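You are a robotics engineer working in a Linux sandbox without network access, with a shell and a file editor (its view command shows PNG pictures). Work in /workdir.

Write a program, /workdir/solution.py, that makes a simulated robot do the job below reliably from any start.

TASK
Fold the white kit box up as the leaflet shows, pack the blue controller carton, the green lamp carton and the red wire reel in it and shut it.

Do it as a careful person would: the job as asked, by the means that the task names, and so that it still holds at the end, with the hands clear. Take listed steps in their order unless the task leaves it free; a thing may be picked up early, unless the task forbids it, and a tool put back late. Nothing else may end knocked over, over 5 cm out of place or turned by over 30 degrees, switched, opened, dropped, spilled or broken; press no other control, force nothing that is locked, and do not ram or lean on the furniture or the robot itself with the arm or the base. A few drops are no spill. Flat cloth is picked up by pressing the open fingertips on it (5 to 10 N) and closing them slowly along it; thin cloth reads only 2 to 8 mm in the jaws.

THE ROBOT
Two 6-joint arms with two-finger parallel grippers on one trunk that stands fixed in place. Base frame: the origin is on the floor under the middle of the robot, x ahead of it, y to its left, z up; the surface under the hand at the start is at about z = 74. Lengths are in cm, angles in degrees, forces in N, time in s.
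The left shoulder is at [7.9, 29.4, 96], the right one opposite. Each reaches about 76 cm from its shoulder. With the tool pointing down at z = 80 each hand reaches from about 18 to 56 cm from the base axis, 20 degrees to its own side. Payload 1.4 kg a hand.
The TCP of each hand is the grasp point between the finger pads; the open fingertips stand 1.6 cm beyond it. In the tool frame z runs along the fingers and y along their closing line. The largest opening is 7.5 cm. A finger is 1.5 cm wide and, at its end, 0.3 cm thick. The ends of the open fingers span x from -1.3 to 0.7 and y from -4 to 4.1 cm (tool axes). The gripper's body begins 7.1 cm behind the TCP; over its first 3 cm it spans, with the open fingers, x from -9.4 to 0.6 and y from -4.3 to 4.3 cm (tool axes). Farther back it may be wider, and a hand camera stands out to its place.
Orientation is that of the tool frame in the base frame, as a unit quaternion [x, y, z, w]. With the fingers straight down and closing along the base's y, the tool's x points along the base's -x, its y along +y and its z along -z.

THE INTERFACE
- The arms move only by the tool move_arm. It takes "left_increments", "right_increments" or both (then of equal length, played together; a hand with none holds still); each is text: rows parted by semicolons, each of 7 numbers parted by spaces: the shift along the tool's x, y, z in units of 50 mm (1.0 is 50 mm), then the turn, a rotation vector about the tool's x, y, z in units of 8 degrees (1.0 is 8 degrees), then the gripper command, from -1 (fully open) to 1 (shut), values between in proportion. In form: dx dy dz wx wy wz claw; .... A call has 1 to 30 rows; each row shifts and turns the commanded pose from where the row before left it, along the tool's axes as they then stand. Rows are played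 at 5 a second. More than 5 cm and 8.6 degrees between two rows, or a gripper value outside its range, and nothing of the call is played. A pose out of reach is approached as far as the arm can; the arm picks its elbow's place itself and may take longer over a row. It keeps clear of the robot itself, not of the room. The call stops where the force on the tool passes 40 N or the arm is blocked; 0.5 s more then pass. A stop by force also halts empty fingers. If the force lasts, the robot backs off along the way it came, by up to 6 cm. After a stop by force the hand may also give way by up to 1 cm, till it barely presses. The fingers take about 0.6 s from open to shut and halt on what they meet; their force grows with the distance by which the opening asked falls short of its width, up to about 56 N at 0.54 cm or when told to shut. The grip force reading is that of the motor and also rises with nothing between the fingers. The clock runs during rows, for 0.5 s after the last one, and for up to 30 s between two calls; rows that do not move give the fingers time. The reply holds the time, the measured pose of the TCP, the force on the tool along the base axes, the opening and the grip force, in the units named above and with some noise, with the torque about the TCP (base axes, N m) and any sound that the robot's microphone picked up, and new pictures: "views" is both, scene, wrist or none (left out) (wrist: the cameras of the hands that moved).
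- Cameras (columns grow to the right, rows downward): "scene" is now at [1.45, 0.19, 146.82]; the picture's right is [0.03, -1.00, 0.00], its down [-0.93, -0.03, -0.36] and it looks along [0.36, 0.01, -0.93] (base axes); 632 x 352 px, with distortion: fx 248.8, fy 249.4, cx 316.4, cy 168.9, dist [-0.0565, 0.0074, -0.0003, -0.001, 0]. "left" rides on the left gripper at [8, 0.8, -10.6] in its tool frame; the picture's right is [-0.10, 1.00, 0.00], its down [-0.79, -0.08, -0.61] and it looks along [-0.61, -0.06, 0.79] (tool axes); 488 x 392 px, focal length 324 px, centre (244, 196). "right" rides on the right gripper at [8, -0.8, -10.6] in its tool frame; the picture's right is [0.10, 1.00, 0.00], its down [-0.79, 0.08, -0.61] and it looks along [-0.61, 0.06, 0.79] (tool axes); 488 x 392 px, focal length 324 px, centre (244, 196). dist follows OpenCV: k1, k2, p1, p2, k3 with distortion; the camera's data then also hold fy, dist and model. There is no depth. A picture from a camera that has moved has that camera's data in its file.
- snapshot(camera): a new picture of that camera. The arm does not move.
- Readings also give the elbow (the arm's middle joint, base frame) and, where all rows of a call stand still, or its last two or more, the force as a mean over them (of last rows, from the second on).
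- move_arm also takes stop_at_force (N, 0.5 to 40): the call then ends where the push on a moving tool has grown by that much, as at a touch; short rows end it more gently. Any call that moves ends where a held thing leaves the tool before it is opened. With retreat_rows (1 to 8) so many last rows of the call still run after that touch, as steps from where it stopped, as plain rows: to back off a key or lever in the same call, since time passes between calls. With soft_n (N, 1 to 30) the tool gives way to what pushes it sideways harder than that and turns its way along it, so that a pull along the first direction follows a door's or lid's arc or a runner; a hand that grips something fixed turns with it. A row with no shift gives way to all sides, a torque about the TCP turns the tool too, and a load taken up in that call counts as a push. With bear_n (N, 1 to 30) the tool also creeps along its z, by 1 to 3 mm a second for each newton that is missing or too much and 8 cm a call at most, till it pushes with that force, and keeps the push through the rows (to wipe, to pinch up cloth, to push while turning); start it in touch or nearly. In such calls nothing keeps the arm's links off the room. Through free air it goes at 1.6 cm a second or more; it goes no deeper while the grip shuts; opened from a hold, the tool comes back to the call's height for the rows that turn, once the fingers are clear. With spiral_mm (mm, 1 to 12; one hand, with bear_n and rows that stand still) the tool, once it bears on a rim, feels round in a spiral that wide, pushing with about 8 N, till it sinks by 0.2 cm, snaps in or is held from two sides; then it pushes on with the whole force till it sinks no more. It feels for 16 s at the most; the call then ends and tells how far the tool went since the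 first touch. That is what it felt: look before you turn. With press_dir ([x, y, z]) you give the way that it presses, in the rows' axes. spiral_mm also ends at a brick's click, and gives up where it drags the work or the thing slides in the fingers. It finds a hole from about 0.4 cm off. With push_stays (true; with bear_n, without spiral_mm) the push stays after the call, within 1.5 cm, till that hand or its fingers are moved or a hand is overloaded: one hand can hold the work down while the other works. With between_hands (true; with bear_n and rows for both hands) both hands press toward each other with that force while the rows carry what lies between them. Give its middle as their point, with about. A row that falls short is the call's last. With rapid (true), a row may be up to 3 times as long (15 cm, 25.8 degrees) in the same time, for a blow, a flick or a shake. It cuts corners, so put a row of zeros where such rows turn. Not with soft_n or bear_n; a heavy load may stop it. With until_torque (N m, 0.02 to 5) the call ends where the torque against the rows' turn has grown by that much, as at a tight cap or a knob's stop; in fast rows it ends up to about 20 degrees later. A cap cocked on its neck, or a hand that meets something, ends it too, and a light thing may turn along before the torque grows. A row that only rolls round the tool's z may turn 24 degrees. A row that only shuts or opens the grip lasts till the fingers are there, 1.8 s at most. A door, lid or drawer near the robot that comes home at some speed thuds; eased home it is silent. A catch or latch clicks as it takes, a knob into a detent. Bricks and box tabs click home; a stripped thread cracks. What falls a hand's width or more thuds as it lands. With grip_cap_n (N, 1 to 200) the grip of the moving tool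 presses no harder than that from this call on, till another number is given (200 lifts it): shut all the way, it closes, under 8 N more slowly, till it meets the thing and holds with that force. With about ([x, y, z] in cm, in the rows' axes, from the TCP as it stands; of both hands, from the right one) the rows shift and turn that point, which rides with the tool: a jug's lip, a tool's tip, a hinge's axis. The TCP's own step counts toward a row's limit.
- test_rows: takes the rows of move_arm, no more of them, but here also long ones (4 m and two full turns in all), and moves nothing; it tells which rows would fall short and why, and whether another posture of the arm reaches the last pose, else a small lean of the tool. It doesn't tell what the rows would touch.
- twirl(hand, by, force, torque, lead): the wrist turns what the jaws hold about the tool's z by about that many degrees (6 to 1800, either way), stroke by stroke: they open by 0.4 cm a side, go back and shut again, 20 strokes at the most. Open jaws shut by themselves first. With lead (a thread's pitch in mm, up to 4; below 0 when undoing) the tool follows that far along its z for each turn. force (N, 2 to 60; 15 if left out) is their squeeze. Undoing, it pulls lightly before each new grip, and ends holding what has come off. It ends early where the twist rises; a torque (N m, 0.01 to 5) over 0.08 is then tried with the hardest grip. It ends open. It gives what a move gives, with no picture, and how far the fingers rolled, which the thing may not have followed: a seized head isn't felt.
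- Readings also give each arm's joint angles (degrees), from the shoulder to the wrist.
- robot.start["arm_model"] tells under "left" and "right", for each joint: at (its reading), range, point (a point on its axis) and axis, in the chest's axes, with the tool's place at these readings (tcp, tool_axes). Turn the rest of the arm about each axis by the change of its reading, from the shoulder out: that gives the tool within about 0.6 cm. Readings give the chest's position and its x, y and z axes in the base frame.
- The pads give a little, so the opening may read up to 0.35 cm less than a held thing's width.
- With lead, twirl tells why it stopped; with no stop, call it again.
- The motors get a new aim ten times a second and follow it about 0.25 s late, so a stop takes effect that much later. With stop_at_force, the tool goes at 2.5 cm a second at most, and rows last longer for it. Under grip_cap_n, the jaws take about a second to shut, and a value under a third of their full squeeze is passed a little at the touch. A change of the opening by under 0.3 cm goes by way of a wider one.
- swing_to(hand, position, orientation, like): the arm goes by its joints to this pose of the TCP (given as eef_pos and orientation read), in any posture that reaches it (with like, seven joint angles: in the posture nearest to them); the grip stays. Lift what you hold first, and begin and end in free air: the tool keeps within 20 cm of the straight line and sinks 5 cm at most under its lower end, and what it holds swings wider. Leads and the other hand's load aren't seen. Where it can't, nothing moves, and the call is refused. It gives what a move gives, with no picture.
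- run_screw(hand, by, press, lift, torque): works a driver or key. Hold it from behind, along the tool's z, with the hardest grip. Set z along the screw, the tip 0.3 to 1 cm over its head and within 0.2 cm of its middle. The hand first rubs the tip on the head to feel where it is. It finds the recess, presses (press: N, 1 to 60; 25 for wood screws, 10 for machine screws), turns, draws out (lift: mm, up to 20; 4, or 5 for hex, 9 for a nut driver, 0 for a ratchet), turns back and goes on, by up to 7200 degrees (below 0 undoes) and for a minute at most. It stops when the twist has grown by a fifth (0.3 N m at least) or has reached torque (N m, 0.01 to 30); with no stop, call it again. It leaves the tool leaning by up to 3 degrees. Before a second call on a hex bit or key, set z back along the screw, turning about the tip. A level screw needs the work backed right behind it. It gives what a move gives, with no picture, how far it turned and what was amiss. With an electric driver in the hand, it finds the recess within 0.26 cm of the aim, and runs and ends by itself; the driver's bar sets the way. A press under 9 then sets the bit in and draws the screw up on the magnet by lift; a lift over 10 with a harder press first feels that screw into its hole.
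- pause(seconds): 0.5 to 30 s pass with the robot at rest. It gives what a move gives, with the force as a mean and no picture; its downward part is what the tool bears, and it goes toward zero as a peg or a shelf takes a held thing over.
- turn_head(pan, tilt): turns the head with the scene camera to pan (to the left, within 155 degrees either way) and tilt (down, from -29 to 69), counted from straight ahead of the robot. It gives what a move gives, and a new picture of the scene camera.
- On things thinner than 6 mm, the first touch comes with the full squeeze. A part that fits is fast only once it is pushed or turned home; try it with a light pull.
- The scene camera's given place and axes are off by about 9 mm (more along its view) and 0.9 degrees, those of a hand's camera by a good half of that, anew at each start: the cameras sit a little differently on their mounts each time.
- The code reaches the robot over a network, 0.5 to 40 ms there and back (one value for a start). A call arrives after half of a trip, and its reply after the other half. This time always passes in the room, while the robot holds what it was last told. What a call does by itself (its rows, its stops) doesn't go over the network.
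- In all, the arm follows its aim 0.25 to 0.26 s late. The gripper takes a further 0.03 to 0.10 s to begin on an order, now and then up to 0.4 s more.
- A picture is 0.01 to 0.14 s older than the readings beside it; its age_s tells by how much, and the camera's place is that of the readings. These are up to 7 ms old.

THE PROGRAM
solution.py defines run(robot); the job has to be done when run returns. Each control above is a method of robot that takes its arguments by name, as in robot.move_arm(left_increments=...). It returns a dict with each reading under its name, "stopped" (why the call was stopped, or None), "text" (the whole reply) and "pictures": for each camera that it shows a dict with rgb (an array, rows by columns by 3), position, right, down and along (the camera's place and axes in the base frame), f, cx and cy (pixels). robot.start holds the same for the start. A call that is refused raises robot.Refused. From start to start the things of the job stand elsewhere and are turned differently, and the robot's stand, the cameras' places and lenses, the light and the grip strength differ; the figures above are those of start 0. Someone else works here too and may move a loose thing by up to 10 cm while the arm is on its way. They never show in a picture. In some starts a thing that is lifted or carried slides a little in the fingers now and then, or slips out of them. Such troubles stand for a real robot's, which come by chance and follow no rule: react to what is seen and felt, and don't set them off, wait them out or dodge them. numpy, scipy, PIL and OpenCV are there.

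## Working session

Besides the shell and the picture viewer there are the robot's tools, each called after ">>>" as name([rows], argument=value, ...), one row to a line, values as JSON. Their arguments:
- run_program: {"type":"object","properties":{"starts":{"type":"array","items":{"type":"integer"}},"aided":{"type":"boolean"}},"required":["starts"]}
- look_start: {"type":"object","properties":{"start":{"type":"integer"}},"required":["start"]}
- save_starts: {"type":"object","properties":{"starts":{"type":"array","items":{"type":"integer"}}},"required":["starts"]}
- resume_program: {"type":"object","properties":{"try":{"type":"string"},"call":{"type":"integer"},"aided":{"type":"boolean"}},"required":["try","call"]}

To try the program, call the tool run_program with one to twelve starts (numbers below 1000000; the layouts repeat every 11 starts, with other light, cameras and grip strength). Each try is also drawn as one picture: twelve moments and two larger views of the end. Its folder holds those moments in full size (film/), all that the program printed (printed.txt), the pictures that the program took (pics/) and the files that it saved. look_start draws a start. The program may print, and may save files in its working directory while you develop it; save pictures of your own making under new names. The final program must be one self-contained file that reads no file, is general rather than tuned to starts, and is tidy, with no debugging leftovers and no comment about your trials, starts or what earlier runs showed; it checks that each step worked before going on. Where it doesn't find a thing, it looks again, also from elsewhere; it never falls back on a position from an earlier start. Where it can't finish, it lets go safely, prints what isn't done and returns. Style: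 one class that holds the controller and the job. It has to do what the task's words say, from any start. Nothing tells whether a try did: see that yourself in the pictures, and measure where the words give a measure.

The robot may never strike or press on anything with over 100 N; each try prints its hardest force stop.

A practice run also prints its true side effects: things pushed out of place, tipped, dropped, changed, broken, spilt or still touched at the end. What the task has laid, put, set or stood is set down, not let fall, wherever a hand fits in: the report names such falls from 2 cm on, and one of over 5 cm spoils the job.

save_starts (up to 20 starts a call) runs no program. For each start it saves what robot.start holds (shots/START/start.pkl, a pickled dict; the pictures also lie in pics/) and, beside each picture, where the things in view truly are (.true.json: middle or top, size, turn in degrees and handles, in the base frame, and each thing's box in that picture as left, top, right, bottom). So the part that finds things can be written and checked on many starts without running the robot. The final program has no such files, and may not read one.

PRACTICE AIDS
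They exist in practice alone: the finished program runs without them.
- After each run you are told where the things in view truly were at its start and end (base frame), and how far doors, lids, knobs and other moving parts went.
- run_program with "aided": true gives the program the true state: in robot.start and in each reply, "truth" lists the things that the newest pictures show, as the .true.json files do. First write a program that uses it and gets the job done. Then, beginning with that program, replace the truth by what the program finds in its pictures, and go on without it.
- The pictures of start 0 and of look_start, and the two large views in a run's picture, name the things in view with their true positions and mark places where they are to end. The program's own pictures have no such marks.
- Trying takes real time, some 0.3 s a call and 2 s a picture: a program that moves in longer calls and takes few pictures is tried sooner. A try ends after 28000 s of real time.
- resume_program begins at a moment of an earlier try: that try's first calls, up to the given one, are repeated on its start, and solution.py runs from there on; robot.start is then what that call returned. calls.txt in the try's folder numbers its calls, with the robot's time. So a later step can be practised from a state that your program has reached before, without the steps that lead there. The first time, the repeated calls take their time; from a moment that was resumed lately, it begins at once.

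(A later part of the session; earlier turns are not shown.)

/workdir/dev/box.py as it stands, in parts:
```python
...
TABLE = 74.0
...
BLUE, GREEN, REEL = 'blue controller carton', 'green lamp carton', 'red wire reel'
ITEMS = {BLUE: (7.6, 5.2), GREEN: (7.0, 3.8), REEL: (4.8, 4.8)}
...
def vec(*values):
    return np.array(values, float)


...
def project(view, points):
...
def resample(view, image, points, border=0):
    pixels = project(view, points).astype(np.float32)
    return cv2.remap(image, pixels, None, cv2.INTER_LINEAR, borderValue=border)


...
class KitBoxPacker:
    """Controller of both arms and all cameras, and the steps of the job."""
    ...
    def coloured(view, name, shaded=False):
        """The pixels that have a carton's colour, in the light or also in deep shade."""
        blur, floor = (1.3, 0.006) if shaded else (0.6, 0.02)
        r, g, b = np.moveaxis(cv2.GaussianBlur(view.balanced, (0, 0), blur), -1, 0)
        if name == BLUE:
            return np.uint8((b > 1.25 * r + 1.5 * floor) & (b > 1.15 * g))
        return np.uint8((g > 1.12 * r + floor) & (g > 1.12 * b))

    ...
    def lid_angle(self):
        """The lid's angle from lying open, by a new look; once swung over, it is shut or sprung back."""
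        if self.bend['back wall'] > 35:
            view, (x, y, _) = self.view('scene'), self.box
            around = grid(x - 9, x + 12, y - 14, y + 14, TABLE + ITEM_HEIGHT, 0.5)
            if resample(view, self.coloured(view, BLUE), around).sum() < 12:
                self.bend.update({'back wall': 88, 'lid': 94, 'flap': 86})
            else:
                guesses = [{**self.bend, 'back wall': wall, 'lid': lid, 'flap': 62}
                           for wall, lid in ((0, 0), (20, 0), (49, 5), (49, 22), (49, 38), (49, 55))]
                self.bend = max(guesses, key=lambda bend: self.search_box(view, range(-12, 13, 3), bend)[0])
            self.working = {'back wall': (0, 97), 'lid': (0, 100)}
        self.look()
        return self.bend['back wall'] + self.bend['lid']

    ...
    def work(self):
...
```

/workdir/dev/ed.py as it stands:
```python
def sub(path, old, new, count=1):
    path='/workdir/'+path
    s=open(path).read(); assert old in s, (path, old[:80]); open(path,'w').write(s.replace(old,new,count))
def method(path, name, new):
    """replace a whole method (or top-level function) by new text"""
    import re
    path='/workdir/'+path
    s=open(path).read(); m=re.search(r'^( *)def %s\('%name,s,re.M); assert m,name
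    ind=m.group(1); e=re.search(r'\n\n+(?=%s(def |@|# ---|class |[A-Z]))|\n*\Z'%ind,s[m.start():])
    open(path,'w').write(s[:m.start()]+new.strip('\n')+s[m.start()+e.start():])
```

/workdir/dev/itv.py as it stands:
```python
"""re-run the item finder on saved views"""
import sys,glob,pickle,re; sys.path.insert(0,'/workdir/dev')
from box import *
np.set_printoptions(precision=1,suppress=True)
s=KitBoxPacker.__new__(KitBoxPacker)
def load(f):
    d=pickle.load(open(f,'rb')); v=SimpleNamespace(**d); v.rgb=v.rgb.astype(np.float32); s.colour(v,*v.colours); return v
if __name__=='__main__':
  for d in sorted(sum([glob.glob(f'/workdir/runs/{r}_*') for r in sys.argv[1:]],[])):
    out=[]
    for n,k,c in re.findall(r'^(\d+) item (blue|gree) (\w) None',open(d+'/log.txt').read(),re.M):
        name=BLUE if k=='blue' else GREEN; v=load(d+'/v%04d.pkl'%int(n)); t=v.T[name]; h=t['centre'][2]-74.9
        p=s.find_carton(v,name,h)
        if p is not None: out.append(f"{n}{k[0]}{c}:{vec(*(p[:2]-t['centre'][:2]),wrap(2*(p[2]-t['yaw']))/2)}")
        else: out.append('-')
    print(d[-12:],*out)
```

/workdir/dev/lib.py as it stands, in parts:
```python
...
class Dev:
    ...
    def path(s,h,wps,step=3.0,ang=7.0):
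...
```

```bash
cd /workdir; cat src/d_items.py
```

```text
    def locate(self, *names):
        """Find these items with the head and the hands, if need be from other places."""
        missing = set(names)
        for station in (None, (27, 38, 0), (27, 24, 90), (42, 22, 0), (27, 26, -90)):
            if station:
                x, y, roll = station
                self.travel({hand: (vec(x, y * SIDE[hand], TABLE + 17), tool(level(180 + roll * SIDE[hand])), OPEN)
                             for hand in HANDS})
            for camera in ('scene', 'right', 'left'):
                view = self.view(camera) if missing else None
                for name in sorted(missing):
                    place = self.find_item(view, name)
                    if place is not None:
                        self.items[name] = place
                        missing.remove(name)
            if not missing:
                return self.retire(*HANDS) if station else None
        raise Trouble('not found: ' + ', '.join(sorted(missing)))

    # ---------------------------------------------------------------- carrying the items

    def obstacles(self, name):
        """Points on the box's edges and on the upper edges of all items but this one."""
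        points = [edge_points(panel_frames(self.box, self.bend), np.arange(len(EDGE_POINT)))]
        circle = np.array([level(angle) for angle in range(0, 360, 9)])
        for other, (x, y, yaw) in self.items.items():
            if other != name:
                rim = circle if other == REEL else circle / abs(circle).max(1, keepdims=True)
                points.append((rim * vec(*ITEMS[other], 0) / 2) @ turn(Z, yaw).T + (x, y, TABLE + ITEM_HEIGHT))
        return np.vstack(points)

    def room_for_fingers(self, name, p, R, opening):
        """Whether the fingers can come down to this pose at an item without meeting anything else."""
        x, y, z = ((self.obstacles(name) - p) @ R).T
        return not ((z < -0.4) & (z - 0.8 < x) & (x < 1.1) & (abs(y) < opening / 2 + 0.5 - 0.18 * z)).any()

    def room_for_item(self, name, place):
        """Whether an item can lie at this place, on the table and clear of walls and other items."""
        x, y, z = ((self.obstacles(name) - (*place[:2], TABLE)) @ turn(Z, place[2])).T
        return (place[0] > self.table_edge + 1 and abs(place[1]) < max(40, abs(self.items[name][1]))
                and not ((z > 1) & (abs(x) < ITEMS[name][0] / 2) & (abs(y) < ITEMS[name][1] / 2)).any())

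    def ground(self, place):
        """The point under an item: on the table, or on the card if it lies on the box."""
        p = vec(*place[:2], TABLE)
        depth, _ = cast(panel_frames(self.box, self.bend), p + Z, -Z[None])
        return p + CARD * Z * (depth[0] < 1)

    def grasps(self, name, place):
        """The hands and axes that can take an item across its width, the most upright first."""
        p, yaw = self.ground(place) + 0.45 * Z, place[2]
        for lean in (0, 8, -8, 16, -16):
            for hand in sorted(HANDS, key=lambda hand: -SIDE[hand] * p[1]):
                inward = unit((self.arm[hand].point[0] - p) * [1, 1, 0])
                ways = [inward, -X, Y, -Y] if name == REEL else [level(yaw), -level(yaw)]
                for camera in sorted(ways, key=lambda way: -way @ inward):
                    R = tool(camera, camera, lean)
                    if (self.room_for_fingers(name, p, R, ITEMS[name][1] + 1.2)
                            and self.reachable(hand, [(p + z * Z, R) for z in (4.5, 0, 7.5)], OPEN) == 3):
                        yield hand, R

    def draw_in(self, name):
        """Press on an item that cannot be grasped where it lies, and slide it to where it can."""
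        place = self.items[name]
        p = self.ground(place) + ITEM_HEIGHT * Z
        hand = 'left' if p[1] > 0 else 'right'
        for length, angle in product((3, 5, 7, 10), sorted(range(-180, 180, 30), key=abs)):
            way = level(angle) * (1 if p[0] < 35 else -1)
            if not (all(self.room_for_item(name, place + k * way) for k in range(2, length + 2))
                    and all(any(self.grasps(name, place + k * way)) for k in (length - 1.5, length))):
                continue
            for lean, camera in product((15, 30, 0), (-X, -Y * SIDE[hand], Y * SIDE[hand])):
                R = tool(camera, way, lean)
                poses = (p + 6 * Z, R), (p, R), (p + length * way, R)
                if self.reachable(hand, poses) == 3 and all(self.room_for_fingers(name, *at, 0) for at in poses):
                    self.travel({hand: (p + 2 * Z, R, 0)}, height=8, grip_cap_n=200)
                    push = -self.press(hand, p, R, 7) * Z
                    self.go(hand, *[self.pushing(hand, p + k * way, R, push) for k in np.arange(length) + 1.5])
                    self.go(hand, (p + length * way + Z, R), step=0.3)
                    return self.retire(hand)
        raise Trouble(f'the {name} is out of reach')

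    def pick(self, name, choose):
        """Take an item. `choose` turns the possible grasps into a hand, its axes and a plan."""
        hand = None
        for _ in range(5):
            before, last = self.items[name], hand
            choice = choose(self.grasps(name, before))
            hand = choice and choice[0]
            if last not in (None, hand):
                self.retire(last)
            if choice is None:
                self.draw_in(name)
                self.locate(name)
                continue
            hand, R, plan = choice
            self.travel({hand: (vec(*before[:2], TABLE + 6.5), R, OPEN)}, height=8, grip_cap_n=200)
            seen = self.find_item(self.view(hand), name)
            if seen is None:
                self.retire(hand)
                self.locate(name)
                continue
            self.items[name] = seen
            twist = wrap(2 * (seen[2] - before[2])) / 2
            if norm((seen - before)[:2]) < 1.2 and abs(twist) < 8:
                break
        else:
            raise Trouble(f'the {name} cannot be taken')
        p, R = self.ground(seen) + 0.45 * Z, turn(Z, twist) @ R
        above = p + 2.3 * Z
        if not self.room_for_fingers(name, p, R, OPEN + 1):
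            above = p + 5.8 * Z
            self.grip(hand, ITEMS[name][1] + 1.2)
        self.go(hand, (p + self.settle(hand, above, R), R), stop_at_force=14)
        self.grip(hand, 0, 14)
        if abs(self.width(hand) + 0.1 - ITEMS[name][1]) > 0.45:
            raise Trouble(f'the {name} is not between the fingers')
        self.carrying = hand, p, R
        return hand, plan

    def release(self, hand, p, R):
        """Set a held item down with the fingertips at p, let go of it and rise."""
        self.move({hand: [(p, R)]}, step=1, stop_at_force=12)
        p, R = self.aim(hand)
        if p[2] > TABLE + 1.6:
            raise Trouble('something is in the way of the item')
        self.carrying = None
        self.grip(hand, min(OPEN, self.width(hand) + 0.9))
        self.go(hand, (p - 2.5 * R[:, 2], R), (p - 2.5 * R[:, 2] + 5 * Z, R), step=2)

    def parking_place(self, name, grasps):
        """A grasp, and a free place for the item beside the working area with the tool's axes there."""
        obstacles = self.obstacles(name)
        for hand, R in grasps:
            axes = turn(Z, 180 - heading(R[:, 0])) @ R
            for y, x in product((38, 40.5), np.arange(max(self.table_edge + 7, 29), 52)):
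                p = vec(x, y * SIDE[hand], TABLE + 0.55)
                if (np.linalg.norm(obstacles - p, axis=1).min() > 5.8
                        and self.reachable(hand, [(p, axes), (p + 10.5 * Z, axes)]) == 2):
                    return hand, R, (p, axes)
        return None

    def park(self, name):
        hand, (p, R) = self.pick(name, lambda grasps: self.parking_place(name, grasps))
        line, obstacles = np.linspace(self.items[name][:2], p[:2], 20), self.obstacles(name)
        passed = np.linalg.norm(obstacles[:, None, :2] - line, axis=2).min(1) < 7
        height = obstacles[passed, 2].max(initial=TABLE + CARD) - TABLE + 1.5
        self.travel({hand: (vec(*p[:2], TABLE + height), R, 0)}, height=height)
        self.release(hand, p, R)
        self.retire(hand)

    def clear_table(self):
        """Put aside all items that lie where the box is to be worked on."""
        for _ in range(len(self.loose) + 3):
            self.locate(*self.loose)
            near = [name for name in self.loose if abs(self.items[name][1]) < 34]
            if not near:
                return
            self.park(max(near, key=lambda name: abs(self.items[name][1])))
        raise Trouble('the table cannot be cleared')

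    # ---------------------------------------------------------------- moving the box

    def slide(self, spots, to):
        """Press on the flat blank at these spots and draw it toward the pose `to`."""
        axes = {hand: tool(-X, SIDE[hand] * Y, 12) for hand in spots}
        self.travel({hand: (spots[hand] + 2 * Z, axes[hand], 0) for hand in spots}, height=7, grip_cap_n=200)
        asked = {hand: self.press(hand, spots[hand], axes[hand], 9) for hand in spots}
        origin, change = self.at(0, 0, 0), to - self.box
        change += (14 * np.sign(change[2]) * Z if len(spots) > 1 else 1.5 * unit(change))  # the arms give
        paths = {hand: [] for hand in spots}
        for part in np.linspace(0, 1, int(norm(change[:2]) + abs(change[2]) / 5) + 3):
            for hand, spot in spots.items():
                p = origin + part * vec(*change[:2], 0) + turn(Z, part * change[2]) @ (spot - origin)
                paths[hand].append(self.pushing(hand, p, axes[hand], -asked[hand] * Z))
        self.move(paths, wait=1)
        self.move({hand: [(vec(*self.aim(hand)[0][:2], TABLE + 1.3), axes[hand])] for hand in spots}, step=0.3)
        self.box = to
        self.retire(*spots)

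    def facing_away(self):
        return vec(max(min(36, self.leaflet - 32), self.table_edge + 6), 0, -90)

    def line_up(self, goal):
        """Slide the flat blank one stroke toward a pose: with one hand to shift it, with two to turn it."""
        shift, spin = (goal - self.box)[:2], wrap(goal[2] - self.box[2])
        middle = self.at(0, 0, CARD)
        if norm(shift) > 6 or abs(spin) < 5:
            hand = 'left' if middle[1] > 0 else 'right'
            spot = middle + 4 * unit((self.arm[hand].point[0] - middle) * [1, 1, 0])
            self.slide({hand: spot}, vec(*goal[:2], self.box[2]))
        else:
            spin = spin / np.ceil(abs(spin) / 46)
            self.slide({hand: middle + 10.5 * SIDE[hand] * level(90 - spin / 2) for hand in HANDS},
                       vec(*goal[:2], self.box[2] + spin))
        self.look(moved=2)
```

```bash
cd /workdir; cat /tmp/c.py; ls runs | tail -20; ls runs/074_start16 | head -40; cat dev/harness.py
```

```text
import sys,glob,pickle,re,time; sys.path.insert(0,'/workdir/dev')
from box import *
from itv import load
np.set_printoptions(precision=1,suppress=True)
def ck(r,m):
    n=int(re.search(r'^(\d+) MARK %d '%m,open(f'runs/{r}/log.txt').read(),re.M).group(1))
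    s=KitBoxPacker.__new__(KitBoxPacker); s.__dict__.update(pickle.load(open(f'runs/{r}/ck{n:04d}.pkl','rb'))); return s
for r,n in (('074_start22',969),('074_start23',976),('074_start23',1007),('074_start23',1013),('074_start16',863),('074_start21',968),('074_start24',1002),('074_start25',938),('073_start15',989),('073_start28',968),('073_start30',1014),('072_start3',902)):
    s=ck(r,12); v=load(f'runs/{r}/v{n:04d}.pkl'); x,y,_=v.box
    print(round(resample(v,s.coloured(v,BLUE),grid(x-9,x+12,y-14,y+14,TABLE+1.8,0.5)).sum()),end=' ')
print()
s=ck('074_start25',9); s.box=vec(35.5,1.5,-180)
class Done(Exception): pass
def trav(goals,**k):
    (h,(p,R,o)),=goals.items(); raise Done(h,sys._getframe(1).f_locals['length'],sys._getframe(1).f_locals['way'])
s.travel=trav
for name,place in [(BLUE,(35.5,1.5,20)),(BLUE,(35.5,4.3,0)),(BLUE,(39.5,2,60)),(BLUE,(35.5,11.3,0)),(BLUE,(35.5,12.5,90)),(BLUE,(41,12,40)),(GREEN,(35,-15,0)),(GREEN,(41,-15,90)),(GREEN,(35,-23,0)),(GREEN,(35,-8,30)),(GREEN,(35,-28,10)),(REEL,(30,-15,0)),(REEL,(30,-1,0)),(GREEN,(19,-33.8,77)),(BLUE,(22,1,74)),(REEL,(62,-5,0)),(BLUE,(22.4,28.5,31))]:
    old=s.items[name]; s.items[name]=place=vec(*place); t=time.time(); b=s.box
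    if place[0]<23 and abs(place[1])<10: s.box=vec(45,12,-180)
    g=next(s.grasps(name,place),None)
    if g: r=g[0],round(heading(g[1][:,0])),s.ground(place)[2]
    else:
        try: s.draw_in(name)
        except (Done,Trouble) as e: r='draw',e.args
    print(name[:4],place,r,'%.1fs'%(time.time()-t)); s.items[name]=old; s.box=b
print(s.table_edge)
071_start7
071_start9
072_start13
072_start19
072_start3
072_start4
072_start5
072_start6
073_start15
073_start16
073_start21
073_start24
073_start28
073_start30
074_start16
074_start21
074_start22
074_start23
074_start24
074_start25
calls.txt
ck0148.key
ck0148.pkl
ck0207.key
ck0207.pkl
ck0267.key
ck0267.pkl
ck0334.key
ck0334.pkl
ck0402.key
ck0402.pkl
ck0534.key
ck0534.pkl
ck0588.key
ck0588.pkl
ck0660.key
ck0660.pkl
ck0718.key
ck0718.pkl
ck0755.key
ck0755.pkl
ck0779.key
ck0779.pkl
ck0803.key
ck0803.pkl
ck0865.key
ck0865.pkl
film
film.png
log.txt
pics
printed.txt
solution.py
v0003.pkl
v0004.pkl
v0005.pkl
v0008.pkl
v0011.pkl
v0014.pkl
v0017.pkl
"""dev wrapper: logs against truth, checkpoints and resume"""
import sys,glob,pickle,time,traceback,os
sys.path.insert(0,'/workdir/dev')
from box import *
np.set_printoptions(precision=2,suppress=True,linewidth=200)
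SH={'left side':'LS','right side':'RS','left front ear':'LF','left back ear':'LB','right front ear':'RF','right back ear':'RB','front wall':'FW','wall top':'WT','inner wall':'IW','back wall':'BW','lid':'LID','left wing':'LW','right wing':'RW','flap':'FL'}
class Dev(KitBoxPacker):
    last={}; until=None; watch=(); verbose=False
    def __init__(s,robot):
        s.f=open('log.txt','a'); s.t0=time.time()
        if 'arm_model' in robot.start and robot.start['clock']<0.01:
            s.n=0; s.T={}; s.stage=0; super().__init__(robot); s.note(robot.start)
        else:
            key=(round(robot.start['clock'],1),tuple(robot.start['left_eef_pos']),tuple(robot.start['right_eef_pos'])); best=None
            for f in sorted(glob.glob('/workdir/runs/*/ck*.key')):
                k=pickle.load(open(f,'rb')); d=abs(k[0]-key[0])+norm(np.subtract(k[1],key[1]))+norm(np.subtract(k[2],key[2]))
                if best is None or d<=best[0]: best=d,f
            assert best[0]<0.6,best
            s.__dict__.update(pickle.load(open(best[1][:-4]+'.pkl','rb'))); s.robot=robot; s.P('resumed',best); s.__dict__.setdefault('lead',{h:np.zeros(3) for h in HANDS}); s.__dict__.setdefault('loose',set(ITEMS)); s.__dict__.setdefault('working',{}); s.__dict__.setdefault('carrying',None); s.__dict__.setdefault('reel_end',None); s.bend={k:v*(abs(v)>3.9) for k,v in s.bend.items()}
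    def P(s,*a): print(s.n,*a,file=s.f,flush=True)
    def note(s,r):
        for t in r.get('truth') or []:
            s.T[t['name'].replace('white kit box ','').replace('lid wing','wing').replace('lid flap','flap').replace('white kit box','box')]=t
    def call(s,control,**kw):
        r=super().call(control,**kw); s.last=kw; s.n+=1; s.note(r)
        if control!='snapshot':
            for l in r['text'].split('\n'):
                if not l.startswith(('clock','left_','right_','chest','head pan','left joints','right joints','stops so far')): s.P('  !',l[:170])
        if s.verbose and control!='snapshot' and kw.get('seconds')!=0.5: s.rep(sys._getframe(1).f_code.co_name)
        return r
    def rep(s,tag=''):
        st=[f.name for f in traceback.extract_stack() if f.filename.endswith('box.py') and f.name not in('call','play','move','go','persist')]
        b=s.T.get('box'); t=' '
        for h in HANDS if s.box is not None else ():
            p,R=s.pose(h); Rb=turn(Z,s.box[2])
            if p[2]<TABLE+14 and (h+'_increments' in s.last or 'seconds' in s.last or not s.verbose): t+='%s%s F%s w%.1f '%(h[0],((p-s.at(0,0,0))@Rb).round(1),(s.force(h)@Rb).round(0).astype(int),s.width(h))
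        s.P('/'.join(st[-2:])+t+' '.join('%s=%.0f'%(SH[k],s.T[k]['now']) for k in s.watch if k in s.T and abs(s.T[k]['now'])>1.5),*(['B%.1f,%.1f,%d t%d'%(*b['centre'][:2],b['yaw'],b['tilt'])] if b else []))
    def view(s,name):
        v=super().view(name)
        pickle.dump(dict(name=v.name,p=v.p,R=v.R,lens=v.lens,dist=v.dist,mask=v.mask,rgb=v.rgb.astype(np.uint8),colours=s.colours[name],box=s.box,bend=dict(s.bend),T=dict(s.T)),open('v%04d.pkl'%s.n,'wb')); return v
    def compare(s):
        b=s.T.get('box')
        t='box %s'%s.box.round(1)+(' err %s'%vec(*(s.box[:2]-b['centre'][:2]),wrap(s.box[2]-b['yaw'])).round(1) if b else '')
        return t+' '+' '.join('%s=%.0f%s'%(SH[k],v,'(%.0f)'%s.T[k]['now'] if k in s.T and abs(v-s.T[k]['now'])>2.5 else '') for k,v in s.bend.items() if abs(v)>3 or abs(s.T.get(k,{'now':0})['now'])>3)
    def look(s,*a,**kw):
        f=super().look(*a,**kw); s.P('look',''.join(c[0] for c in a),'%.2f'%f.share,s.compare()); return f
    def survey(s):
        super().survey(); s.P('survey',s.compare(),'edge',s.table_edge,'leaflet',s.leaflet)
    def calibrate(s):
        t=time.time(); super().calibrate(); s.P('calibrated',s.compare(),len(s.sightings[-1][1]),'tips',[len(v) for v in s.tips.values()],'%.0fs'%(time.time()-t),*[(s.nominal[h].at-s.arm[h].at).round(1) for h in HANDS])
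    def find_item(s,view,name,height=0.):
        p=super().find_item(view,name,height); t=s.T.get(name)
        s.P('item',name[:4],view.name[0],None if p is None else p.round(1),'' if p is None or not t else 'err %s'%vec(*(p[:2]-t['centre'][:2]),0 if name==REEL else wrap(2*(p[2]-t['yaw']))/2).round(1)); return p
    def persist(s,action,*a,**kw):
        def logged(*a):
            try: return action(*a)
            except Trouble as e:
                s.P('TROUBLE',e,[f.name for f in traceback.extract_tb(e.__traceback__)][1:]); s.rep()
                if getattr(s,'strict',False): raise RuntimeError(e)
                raise
        return super().persist(logged,*a,**kw)
    def mark(s,tag):
        s.call('pause',seconds=0.5); s.P('MARK',tag,'clock',s.read['clock'],'real %.0f'%(time.time()-s.t0))
        pickle.dump((round(s.read['clock'],1),tuple(s.read['left_eef_pos']),tuple(s.read['right_eef_pos'])),open('ck%04d.key'%s.n,'wb'))
        d={k:v for k,v in s.__dict__.items() if k not in('robot','f','t0','until','watch','verbose','strict')}; d['read']={k:v for k,v in s.read.items() if k not in('pictures','truth')}
        pickle.dump(d,open('ck%04d.pkl'%s.n,'wb'))
    def work(s):
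        steps=s.steps()
        try:
            while s.stage<min(len(steps),s.until or 99):
                s.working={}; steps[s.stage][1](); s.stage+=1; s.mark('%d %s'%(s.stage,steps[s.stage-1][0]))
        except Exception as e:
            s.P('FAILED',repr(e)[:100],[(f.name,f.lineno) for f in traceback.extract_tb(e.__traceback__)][-4:]); print('FAILED',str(e)[:80])
```

```bash
cd /workdir; cat src/c_vision.py
```

```text
    # ---------------------------------------------------------------- pictures

    def view(self, name):
        """A new picture, with the camera at its calibrated place and the robot masked out."""
        if name != 'scene':
            self.call('pause', seconds=0.5)
        view = camera_of(self.call('snapshot', camera=name)['pictures'][name])
        view.name, view.given = name, (view.p, view.R)
        view.q = None if name == 'scene' else self.joints(name)
        view.p, view.R = self.camera_pose(view, self.arm, self.head)
        view.mask = self.robot_mask(view)
        if name not in self.colours:
            self.colours[name] = self.learn_colours(view)
        self.colour(view, *self.colours[name])
        return view

    @staticmethod
    def colour(view, wood, card):
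        blueness = view.rgb[..., 2] - wood[2] / wood[0] * view.rgb[..., 0]
        darkness = 0.5 * np.maximum(0.8 * wood[0] - view.rgb[..., 0], 0)
        view.card = gaussian_filter([blueness, blueness + darkness], (0, 0.6, 0.6))
        view.balanced = view.rgb / card

    def camera_pose(self, view, arms, head):
        p, R = view.given
        if view.name == 'scene':
            return p + head[:3], from_rotvec(head[3:]) @ R
        nominal, arm = self.nominal[view.name], arms[view.name]
        (read, read_axes), (true, true_axes) = forward(nominal, view.q)[:2], forward(arm, view.q)[:2]
        axes = R @ nominal.eye_axes.T
        tip = true + (p - axes @ nominal.eye - read)
        axes = true_axes @ read_axes.T @ axes
        return tip + axes @ arm.eye, axes @ arm.eye_axes

    def robot_mask(self, view):
        mask = np.zeros(view.rgb.shape[:2], np.uint8)
        for hand in HANDS:
            tip, R, joints, _ = forward(self.arm[hand], self.joints(hand))
            own, half = view.name == hand, self.width(hand) / 2
            margin = 0.35 if hand in self.tips else 1.0
            margin += 0 if own else 0.4
            solids = [[(x, y, z) for x in (1, -9.6) for y in (-6.5, 6.5) for z in (-8.3, -13)]]
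            sections = ((margin, -0.5, 0.25), (-4, -4.2, 1.0), (-8.7, -9.4, 2.6))
            for way in (1, -1):
                solids += [[(x, way * (half + y), z) for z, fin, thick in pair
                            for x in (0.6 + margin, fin - margin) for y in (-margin, thick + margin)]
                           for pair in (sections[:2], sections[1:])]
            solids = [tip + np.array(solid) @ R.T for solid in solids]
            if not own:
                ball = np.vstack([np.eye(3), -np.eye(3)])
                wrist = tip - 16 * R[:, 2]
                for a, b, radius in ((wrist, tip + R @ self.arm[hand].eye, 3.2),
                                     (wrist, joints[4], 6.5), (joints[4], joints[3], 7),
                                     (joints[3], joints[2], 8), (joints[2], joints[1], 8)):
                    solids.append(np.vstack([a + radius * ball, b + radius * ball]))
            for solid in solids:
                if ((solid - view.p) @ view.R[:, 2] > 3).any():
                    outline = cv2.convexHull(project(view, solid).astype(np.int32))
                    cv2.fillConvexPoly(mask, outline, 1)
        return mask

    @staticmethod
    def learn_colours(view):
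        """The colours that this camera gives to the wood and to the white card."""
        table = grid(28, 62, -35, 35, TABLE, 0.4)
        colours = resample(view, view.rgb, table)[resample(view, view.mask, table, 1) == 0]
        colours = colours[colours[:, 0] > 40]
        if len(colours) < 200:
            raise Trouble(f'the {view.name} camera does not see the table')
        ratio = colours[:, 2] / colours[:, 0]
        split = np.mean(np.percentile(ratio, [5, 92]))
        return np.median(colours[ratio < split], 0), np.median(colours[ratio >= split], 0)

    def cardness(self, view, points):
        """From -1 for wood to 1 for card at these points, and 0 where the view cannot tell."""
        wood, card = self.colours[view.name]
        colours = resample(view, view.balanced, points)
        ratio, low = colours[..., 2] / (colours[..., 0] + 1e-3), wood[2] / wood[0] * card[0] / card[2]
        score = np.clip(2 * (ratio - low) / (1 - low) - 1, -1, 1)
        seen = (resample(view, view.mask, points, 1) == 0) & (colours[..., 0] > 0.15)
        return (score * seen * np.where(score > 0, np.minimum(colours[..., 0] / 0.6, 1), 1)).astype(np.float32)

    # ---------------------------------------------------------------- the box

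    def search_box(self, view, turns, bend):
        """Score and pose of the best match of the box's silhouette, turned by any of these angles."""
        step, reach = 0.5, 32
        x, y, yaw = self.box
        around = grid(x - reach, x + reach + 0.1, y - reach, y + reach + 0.1, TABLE, step)
        depth, _ = cast(panel_frames(self.box, bend), view.p, around.reshape(-1, 3) - view.p)
        shape = (depth < 2).reshape(around.shape[:2]).astype(np.float32)
        template = 2.5 * shape - 1.5 * cv2.dilate(shape, np.ones((11, 11)))
        seen = self.cardness(view, grid(15 - reach, 70 + reach, -40 - reach, 40 + reach, TABLE, step))
        matches = []
        for angle in turns:
            spin = cv2.getRotationMatrix2D((reach / step, reach / step), float(angle), 1)
            scores = cv2.matchTemplate(seen, cv2.warpAffine(template, spin, shape.shape), cv2.TM_CCORR)
            _, score, _, (column, row) = cv2.minMaxLoc(scores)
            matches.append((score, 15 + row * step, -40 + column * step, wrap(yaw + angle)))
        return max(matches)[0], vec(*max(matches)[1:])

    @staticmethod
    def fit(views, box, bend, spread, reach):
        """Fit the box's edges to the views.

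        The unknowns are the box's x, y and yaw, the bends, and a shift and a turn of each camera.
        `spread` is how far each may stray, `reach` how far off an edge is first looked for.
        """
        first = 3 + len(CREASES)
        prior = np.r_[box, [bend[name] for name in CREASES], np.zeros(6 * len(views))]
        state, free = prior.copy(), np.flatnonzero(spread)
        pull = np.diag(spread[free] ** -2.0)

        def unpack(x):
            cameras = [nudged(view, change) for view, change in zip(views, x[first:].reshape(-1, 6))]
            return panel_frames(x[:3], dict(zip(CREASES, x[3:first]))), cameras

        def misses(x):
            frames, cameras = unpack(x)
            return np.concatenate([((project(camera, edge_points(frames, which)) - target) * normals).sum(1)
                                   for camera, (which, target, normals, *_) in zip(cameras, matches)])

        for span in np.r_[np.geomspace(reach, 0.2, int(3 + 2 * np.sqrt(reach))), 0.2]:
            frames, cameras = unpack(state)
            matches = []
            for camera in cameras:
                which, pixels, normals, kind = visible_edges(frames, camera, np.arange(len(EDGE_POINT)))
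                window = max(2, span * camera.lens[0, 0] / norm(camera.p - frames[1][0]))
                shift, clear = find_edges(camera, pixels, normals, kind, window)
                matches.append((which, pixels + shift[:, None] * normals, normals, clear,
                                np.full(len(which), window)))
            which, _, _, clear, window = (np.concatenate(part) for part in zip(*matches))
            miss = misses(state)
            J = np.stack([misses(state + 0.01 * np.eye(len(state))[k]) - miss for k in free], 1) / 0.01
            for share in (0.6, 0.4, 0.25, 0.18):
                scale = np.maximum(share * window, 0.7)
                weight = clear / (1 + (miss / scale) ** 2) ** 2 / (2 * scale) ** 2
                knowledge = J.T @ (J * weight[:, None])
                change = -np.linalg.solve(knowledge + pull,
                                          J.T @ (weight * miss) + pull @ (state - prior)[free])
                state[free] += change
                miss = miss + J @ change
        good = (clear > 0.25) & (abs(miss) < 1.5)
        return SimpleNamespace(
            box=state[:3], bend=dict(zip(CREASES, state[3:first])), cameras=unpack(state)[1],
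            knowledge=knowledge, good=good, panel=EDGE_PANEL[which],
            share=good.sum() / (len(good) + 10))

    def sight_blank(self, view, slack):
        """Locate a camera against the flat blank, for the calibration; None if that fails."""
        spread = np.r_[np.zeros(3 + len(CREASES)), np.repeat([slack, 2 * slack], 3)]
        for reach in (2 * slack, slack, 3 * slack):
            fit = self.fit([view], self.box, self.bend, spread, reach)
            if fit.share > 0.7 and fit.good.sum() > 100:
                camera, R = fit.cameras[0], turn(Z, self.box[2])
                noise = np.linalg.inv(fit.knowledge + 1e-3 * np.eye(6)) + np.diag(np.repeat([0.05, 0.15], 3) ** 2)
                return SimpleNamespace(
                    name=view.name, given=view.given, q=view.q, p=(camera.p - self.at(0, 0, 0)) @ R,
                    R=R.T @ camera.R, weight=np.linalg.cholesky(np.linalg.inv(noise)).T)
        return None

    def find_tips(self, hand, views):
        """The directions, in the hand camera's axes, in which it sees its two open fingertips."""
        brightest = cv2.GaussianBlur(np.max([view.rgb.mean(2) for view in views], 0), (0, 0), 0.7)
        camera = placed(views[0], self.nominal[hand].eye, self.nominal[hand].eye_axes)
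        found = []
        for way in (1, -1):
            tip = vec(0.48, way * 3.98, 0)
            left, top = project(camera, tip).astype(int) - 45
            window = brightest[top:top + 100, left:left + 90]
            dark, light = np.percentile(window, [2, 60])
            _, labels = cv2.connectedComponents((window < (dark + light) / 2).astype(np.uint8))
            rows, columns = np.nonzero(np.isin(labels, labels[-1]) & (labels > 0))
            if light > 2.2 * dark and len(rows) and rows.min() > 0:
                pixel = left + columns[rows <= rows.min() + 2].mean(), top + rows.min()
                found.append((tip, rays(camera, [pixel])[0] @ camera.R))
        return found

    def calibrate(self):
        """Work out the errors of the arms and cameras from pictures of the flat blank."""
        stations = ((0, 6, 15, 0, 0), (-6, 9, 8, 0, 35), (5, 5, 10, -70, 0), (-4, 0, 9, 30, -10),
                    (3, 8, 11, -125, 5), (2, -3, 8, 0, 22), (-8, 4, 12, -35, 12))
        before = self.look(moved=2).box
        sightings = [self.sight_blank(self.view('scene'), 1.0)]
        for hand in HANDS:
            side, shoulder = SIDE[hand], self.arm[hand].point[0] * [1, 1, 0] + TABLE * Z
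            middle = self.at(0, 3, 0) - shoulder
            middle = shoulder + middle * min(1, 44 / norm(middle))
            views = []
            for x, y, z, roll, lean in stations:
                goal = middle + (x, side * y, z), tool(level(180 + side * roll), side * Y, lean), OPEN
                if self.reachable(hand, [goal]) and goal[0][0] < self.leaflet - 14:
                    self.travel({hand: goal}, height=8)
                    views.append(self.view(hand))
            self.retire(hand)
            found = [self.sight_blank(view, 0.8 if self.sightings else 1.8) for view in views]
            if sum(sighting is not None for sighting in found) < 3:
                raise Trouble(f'the {hand} camera does not make out the blank')
            sightings += found
            self.tips[hand] = self.find_tips(hand, views)
        change = self.look(moved=1).box - before
        if norm(change[:2]) > 0.5 or abs(wrap(change[2])) > 1.5:
            raise Trouble('the blank has moved')
        self.sightings.append((before, [sighting for sighting in sightings if sighting]))
        self.adjust()

    def adjust(self):
        """Choose the errors, and the places of the blank, that fit all sightings best."""
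        spread = np.r_[ARM_ERRORS, ARM_ERRORS, HEAD_ERRORS, [5, 5, 8] * len(self.sightings)]

        def unpack(x):
            x = x * spread
            arms = {hand: with_errors(self.nominal[hand], errors)
                    for hand, errors in zip(HANDS, x[:36].reshape(2, 18))}
            boxes = [box + change for (box, _), change in zip(self.sightings, x[42:].reshape(-1, 3))]
            return arms, x[36:42], boxes

        def misses(x):
            arms, head, boxes = unpack(x)
            parts = [x]
            for box, (_, sightings) in zip(boxes, self.sightings):
                origin, axes = vec(*box[:2], TABLE), turn(Z, box[2])
                for seen in sightings:
                    p, R = self.camera_pose(seen, arms, head)
                    miss = np.r_[p - origin - axes @ seen.p, to_rotvec(R @ (axes @ seen.R).T)]
                    parts.append(seen.weight @ miss)
            for hand, arm in arms.items():
                for tip, direction in self.tips[hand]:
                    local = (tip - arm.eye) @ arm.eye_axes
                    parts.append((local - local[2] * direction)[:2] / 0.04)
            return np.concatenate(parts)

        best = least_squares(misses, np.zeros(len(spread)), loss='soft_l1', f_scale=2.5, max_nfev=25).x
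        self.arm, self.head, boxes = unpack(best)
        self.box = boxes[-1]

    def at(self, x, y, z):
        """A point of the box frame in the base frame."""
        return vec(*self.box[:2], TABLE) + self.way(vec(x, y, z))

    def way(self, direction):
        return turn(Z, self.box[2]) @ direction

    def best_bend(self, views, name):
        """That angle of a crease for which the views show the most of its panels' edges."""
        moving = {name}
        for panel, (parent, *_) in PANELS.items():
            if parent in moving:
                moving.add(panel)
        which = np.flatnonzero(np.isin(EDGE_PANEL, [NAMES.index(panel) for panel in moving]))

        def evidence(angle):
            frames = panel_frames(self.box, {**self.bend, name: angle})
            total = 2 * np.exp(-0.5 * ((angle - self.bend[name]) / 8) ** 2)
            for view in views:
                _, *edges = visible_edges(frames, view, which)
                window = max(1.5, 0.25 * view.lens[0, 0] / norm(view.p - frames[1][0]))
                shift, clear = find_edges(view, *edges, window)
                total += (clear * np.exp(-0.5 * (shift / window) ** 2) - 0.3).sum()
            return total

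        return max(np.arange(*self.working[name], 3.0), key=evidence)

    def look(self, *cameras, moved=0.5):
        """Find the box anew, and the bends of the creases being worked on.

        `moved` is how far the box is likely to have gone.
        """
        views = [self.view(name) for name in (*cameras, 'scene')]

        def refit(loose, moved):
            bends = [6 if name in loose else 2 * (self.bend[name] != 0) for name in CREASES]
            spread = np.r_[moved, moved, 4 * moved, bends]
            for view in views:
                spread = np.r_[spread, np.repeat([0.03, 0.02] if view.name == 'scene' else [0.1, 0.25], 3)]
            return self.fit(views, self.box, self.bend, spread, 1.5 * moved + 0.3)

        fit = refit((), moved)
        if fit.share < 0.55:
            _, self.box = self.search_box(views[-1], range(-45, 46, 3), self.bend)
            fit = max(fit, refit((), 1.0), key=lambda result: result.share)
        self.box = fit.box
        if self.working:
            for name in list(self.working) * min(2, len(self.working)):
                self.bend[name] = self.best_bend(fit.cameras, name)
            fit = refit(self.working, 0.3)
        if fit.share < 0.4:
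            raise Trouble('the box is not to be seen as expected')
        self.box = fit.box
        self.bend = {name: angle * (abs(angle) > 3) for name, angle in fit.bend.items()}
        return fit

    # ---------------------------------------------------------------- the room and the items

    def survey(self):
        """Find the blank, the table's front edge and the leaflet."""
        self.travel({hand: (vec(30, 38 * SIDE[hand], TABLE + 19), tool(-X), OPEN) for hand in HANDS},
                    height=19)
        for tilt in (60, 54, 66):
            self.call('turn_head', pan=0, tilt=tilt)
            view = self.view('scene')
            self.box = vec(40, 0, 0)
            _, self.box = self.search_box(view, range(0, 360, 4), self.bend)
            spread = np.r_[2, 2, 5, np.zeros(len(CREASES)), HEAD_ERRORS]
            fit = self.fit([view], self.box, self.bend, spread, 1.5)
            if fit.share > 0.6:
                break
        else:
            raise Trouble('the flat blank is not to be seen')
        self.box = fit.box
        view = fit.cameras[0]
        table = grid(8, 95, -25, 25, TABLE, 0.5)
        depth, _ = cast(panel_frames(self.box, self.bend), view.p, table.reshape(-1, 3) - view.p)
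        bare = cv2.erode((depth > 2).reshape(table.shape[:2]).astype(np.uint8), np.ones((5, 5))) > 0
        seen, red = self.cardness(view, table), resample(view, view.rgb, table)[..., 0]
        wood = (seen < -0.3) & (red > 0.6 * self.colours['scene'][0][0])
        self.table_edge = table[np.argmax(wood.sum(1) > 0.5 * bare.sum(1)), 0, 0]
        upright = cv2.erode(((seen > -0.2) & bare).astype(np.uint8), np.ones((15, 7)), anchor=(3, 0))
        beyond = table[upright.any(1) & (table[:, 0, 0] > self.table_edge + 35), 0, 0]
        self.leaflet = beyond.min() if len(beyond) else 80

    @staticmethod
    def coloured(view, name, shaded=False):
        """The pixels that have a carton's colour, in the light or also in deep shade."""
        blur, floor = (1.3, 0.006) if shaded else (0.6, 0.02)
        r, g, b = np.moveaxis(cv2.GaussianBlur(view.balanced, (0, 0), blur), -1, 0)
        if name == BLUE:
            return np.uint8((b > 1.25 * r + 1.5 * floor) & (b > 1.15 * g))
        return np.uint8((g > 1.12 * r + floor) & (g > 1.12 * b))

    def find_carton(self, view, name, height, shaded=False):
        """Centre and heading of a carton whose bottom is this high, from its coloured outline."""
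        blobs = cv2.morphologyEx(self.coloured(view, name, shaded), cv2.MORPH_CLOSE, np.ones((5, 5)))
        length, width = ITEMS[name]
        corners = np.array([(x * length / 2, y * width / 2, z * ITEM_HEIGHT)
                            for x in (1, -1) for y in (1, -1) for z in (0, 1)])
        compass = np.array([level(angle)[:2] for angle in range(0, 360, 10)]).T
        top, found = TABLE + height + ITEM_HEIGHT, []
        for contour in cv2.findContours(blobs, cv2.RETR_EXTERNAL, cv2.CHAIN_APPROX_SIMPLE)[0]:
            outline = on_plane(view, cv2.convexHull(contour), top)[:, :2].astype(np.float32)
            x, y = outline.mean(0)
            if not (0.5 < cv2.contourArea(outline) / (length * width) < 2.2 and 12 < x < 75 and abs(y) < 55):
                continue
            extent = (outline @ compass).max(0)

            def misses(pose):
                ends = vec(*pose[:2], TABLE + height) + corners @ turn(Z, pose[2]).T - view.p
                shadow = view.p + ends * (top - view.p[2]) / ends[:, 2:]
                return np.r_[(shadow[:, :2] @ compass).max(0) - extent - pose[3], pose[3]]

            found += [least_squares(misses, (x, y, yaw, 0.1), loss='cauchy', f_scale=0.15)
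                      for yaw in (0, 45, 90, 135)]
        found = [fit for fit in found if np.median(abs(fit.fun)) < 0.3 and abs(fit.x[3] - 0.2) < 0.6]
        if found:
            return min(found, key=lambda fit: fit.cost).x[:3]
        return None if shaded else self.find_carton(view, name, height, shaded=True)

    def find_reel(self, view, height):
        """Centre of the reel whose bottom is this high: a white label inside a dark rim."""
        step = 0.12
        table = grid(12, 70, -55, 58, TABLE + height + ITEM_HEIGHT, step)
        seen = resample(view, view.mask | self.coloured(view, GREEN), table, 1) == 0
        seen &= (table - view.p) @ view.R[:, 2] > 5
        red, _, blue = np.moveaxis(np.sqrt(resample(view, view.balanced, table)), -1, 0)
        white, shade = np.minimum(red, blue), 0.3 * red + 0.7 * blue
        radius = np.linalg.norm(np.mgrid[-20:21, -20:21], axis=0) * step
        label, rim = (radius > 0.6) & (radius < 1.55), (radius > 1.95) & (radius < 2.3)
        compass = np.arctan2(*np.mgrid[-20:21, -20:21]) // (np.pi / 3) % 6

        def mean(image, zone):
            return cv2.filter2D(np.float32(image), -1, zone / zone.sum())

        steps = np.sort([mean(white, label & (compass == k)) - mean(shade, rim & (compass == k))
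                         for k in range(6)], 0)
        score = (steps[0] + steps[1] + steps.mean(0)) / 3 / (mean(white, label) + 0.1)
        score *= mean(seen, radius < 2.3) > 0.93
        row, column = np.unravel_index(score.argmax(), score.shape)
        return vec(*table[row, column, :2], 0) if score[row, column] > 0.23 else None

    def find_item(self, view, name, height=0.0):
        return self.find_reel(view, height) if name == REEL else self.find_carton(view, name, height)
```

```bash
cd /workdir; cat > /tmp/d.py <<'E'
import sys,glob,pickle,re,time; sys.path.insert(0,'/workdir/dev')
from box import *
from itv import load
ims=[]
for r,n in (('074_start22',969),('074_start23',976),('074_start23',1013),('074_start16',863),('074_start21',968),('074_start24',1002),('074_start25',938),('073_start15',989)):
    v=load(f'runs/{r}/v{n:04d}.pkl'); x,y,_=v.box
    c=project(v,vec(x,y-4,TABLE+3)).astype(int)
    im=v.rgb[max(0,c[1]-45):c[1]+45,c[0]-60:c[0]+60].astype(np.uint8)
    m=KitBoxPacker.coloured(v,BLUE)[max(0,c[1]-45):c[1]+45,c[0]-60:c[0]+60]
    im=cv2.resize(im,(360,270),interpolation=cv2.INTER_CUBIC); m=cv2.resize(m,(360,270),interpolation=cv2.INTER_NEAREST)
    cv2.drawContours(im,cv2.findContours(m,cv2.RETR_LIST,cv2.CHAIN_APPROX_SIMPLE)[0],-1,(255,0,0),1)
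    ims.append(im)
cv2.imwrite('tmp/a.png',np.vstack([np.hstack(ims[:4]),np.hstack(ims[4:])])[...,::-1])
E
python3 /tmp/d.py
```

```text
(no output)
```

View /workdir/tmp/a.png

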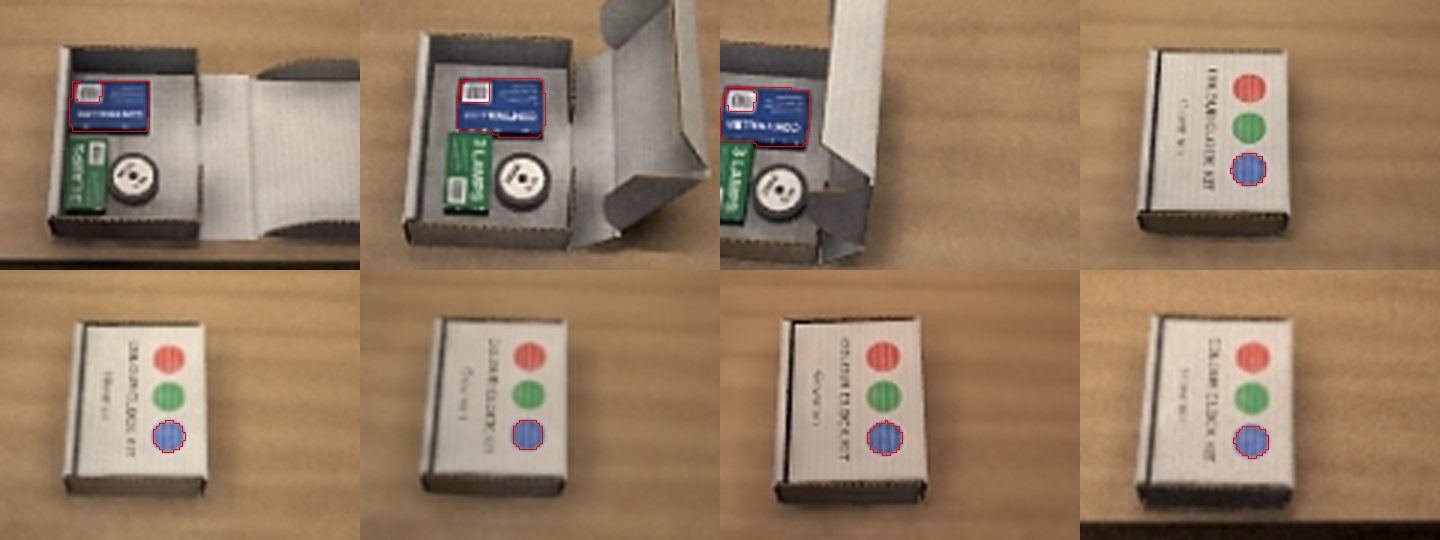

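```bash
cd /workdir; cat > /tmp/e.py <<'E'
import sys; sys.path.insert(0,'/workdir/dev')
from ed import *
sub('src/h_lid.py',"""            if resample(view, self.coloured(view, BLUE), around).sum() < 12:
""","""            blue = resample(view, self.coloured(view, BLUE), around).sum() * 0.5 ** 2
            if blue < 0.55 * np.prod(ITEMS[BLUE]):  # the lid hides the carton
""")
sub('src/d_items.py',"""        return (place[0] > self.table_edge + 1 and abs(place[1]) < max(40, abs(self.items[name][1]))
""","""        now = self.items[name]
        return (place[0] > min(self.table_edge + 1, now[0]) and abs(place[1]) < max(40, abs(now[1]) + 0.1)
""")
E
python3 /tmp/e.py; cat > src/z_run.py <<'E'


def run(robot):
    KitBoxPacker(robot).work()
E
cat dev/build.py; python3 dev/build.py; tail -12 dev/box.py; grep -n "^ITEMS\|^PLACES" -A2 src/a_head.py; python3 /tmp/c.py
```

```text
import glob
open('/workdir/dev/box.py','w').write(''.join(open(f).read() for f in sorted(glob.glob('/workdir/src/*.py'))))
        for done, (_, step) in enumerate(steps):
            self.working = {}
            try:
                step()
            except Trouble as trouble:
                print(f'Stopped: {trouble}. Not done: ' + '; '.join(text for text, _ in steps[done:]) + '.')
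                return
        print('The kit box is folded, packed and shut.')


def run(robot):
    KitBoxPacker(robot).work()
37:ITEMS = {BLUE: (7.6, 5.2), GREEN: (7.0, 3.8), REEL: (4.8, 4.8)}
38-ITEM_HEIGHT = 1.8
39-# Where the items go, from the middle of the inside; y counts toward the end that the reel goes to.
40:PLACES = {BLUE: (-4.1, 0), GREEN: (3.1, -2.35), REEL: (3.4, 2.45)}
41-
42-FLEX = 0.08  # cm / N that the fingertips give way sideways beyond what the joints tell
153 143 150 154 40 36 36 39 37 38 36 38 
blue [35.5  1.5 20. ] ('left', 20, np.float64(74.3)) 0.0s
blue [35.5  4.3  0. ] ('draw', ('left', 3, array([-0., -1., -0.]))) 0.1s
blue [39.5  2.  60. ] ('draw', ('left', 3, array([-1., -0., -0.]))) 0.0s
blue [35.5 11.3  0. ] ('draw', ('left', 5, array([-0.9,  0.5, -0. ]))) 0.3s
blue [35.5 12.5 90. ] ('right', -90, np.float64(74.0)) 0.0s
blue [41. 12. 40.] ('left', -140, np.float64(74.0)) 0.0s
gree [ 35. -15.   0.] ('right', -180, np.float64(74.3)) 0.0s
gree [ 41. -15.  90.] ('draw', ('right', 3, array([-1., -0., -0.]))) 0.0s
gree [ 35. -23.   0.] ('draw', ('right', 5, array([-0.5,  0.9, -0. ]))) 0.2s
gree [35. -8. 30.] ('right', -150, np.float64(74.3)) 0.0s
gree [ 35. -28.  10.] ('draw', ('right', 3, array([-0.9, -0.5, -0. ]))) 0.1s
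red  [ 30. -15.   0.] ('right', -180, np.float64(74.3)) 0.0s
red  [30. -1.  0.] ('draw', ('right', 3, array([1., 0., 0.]))) 0.1s
gree [ 19.  -33.8  77. ] ('draw', ('right', 7, array([1., 0., 0.]))) 0.7s
blue [22.  1. 74.] ('draw', ('left', 3, array([1., 0., 0.]))) 0.1s
red  [62. -5.  0.] ('draw', ('right', 7, array([-1., -0., -0.]))) 4.3s
blue [22.4 28.5 31. ] ('draw', ('left', 3, array([1., 0., 0.]))) 0.1s
20.5
```

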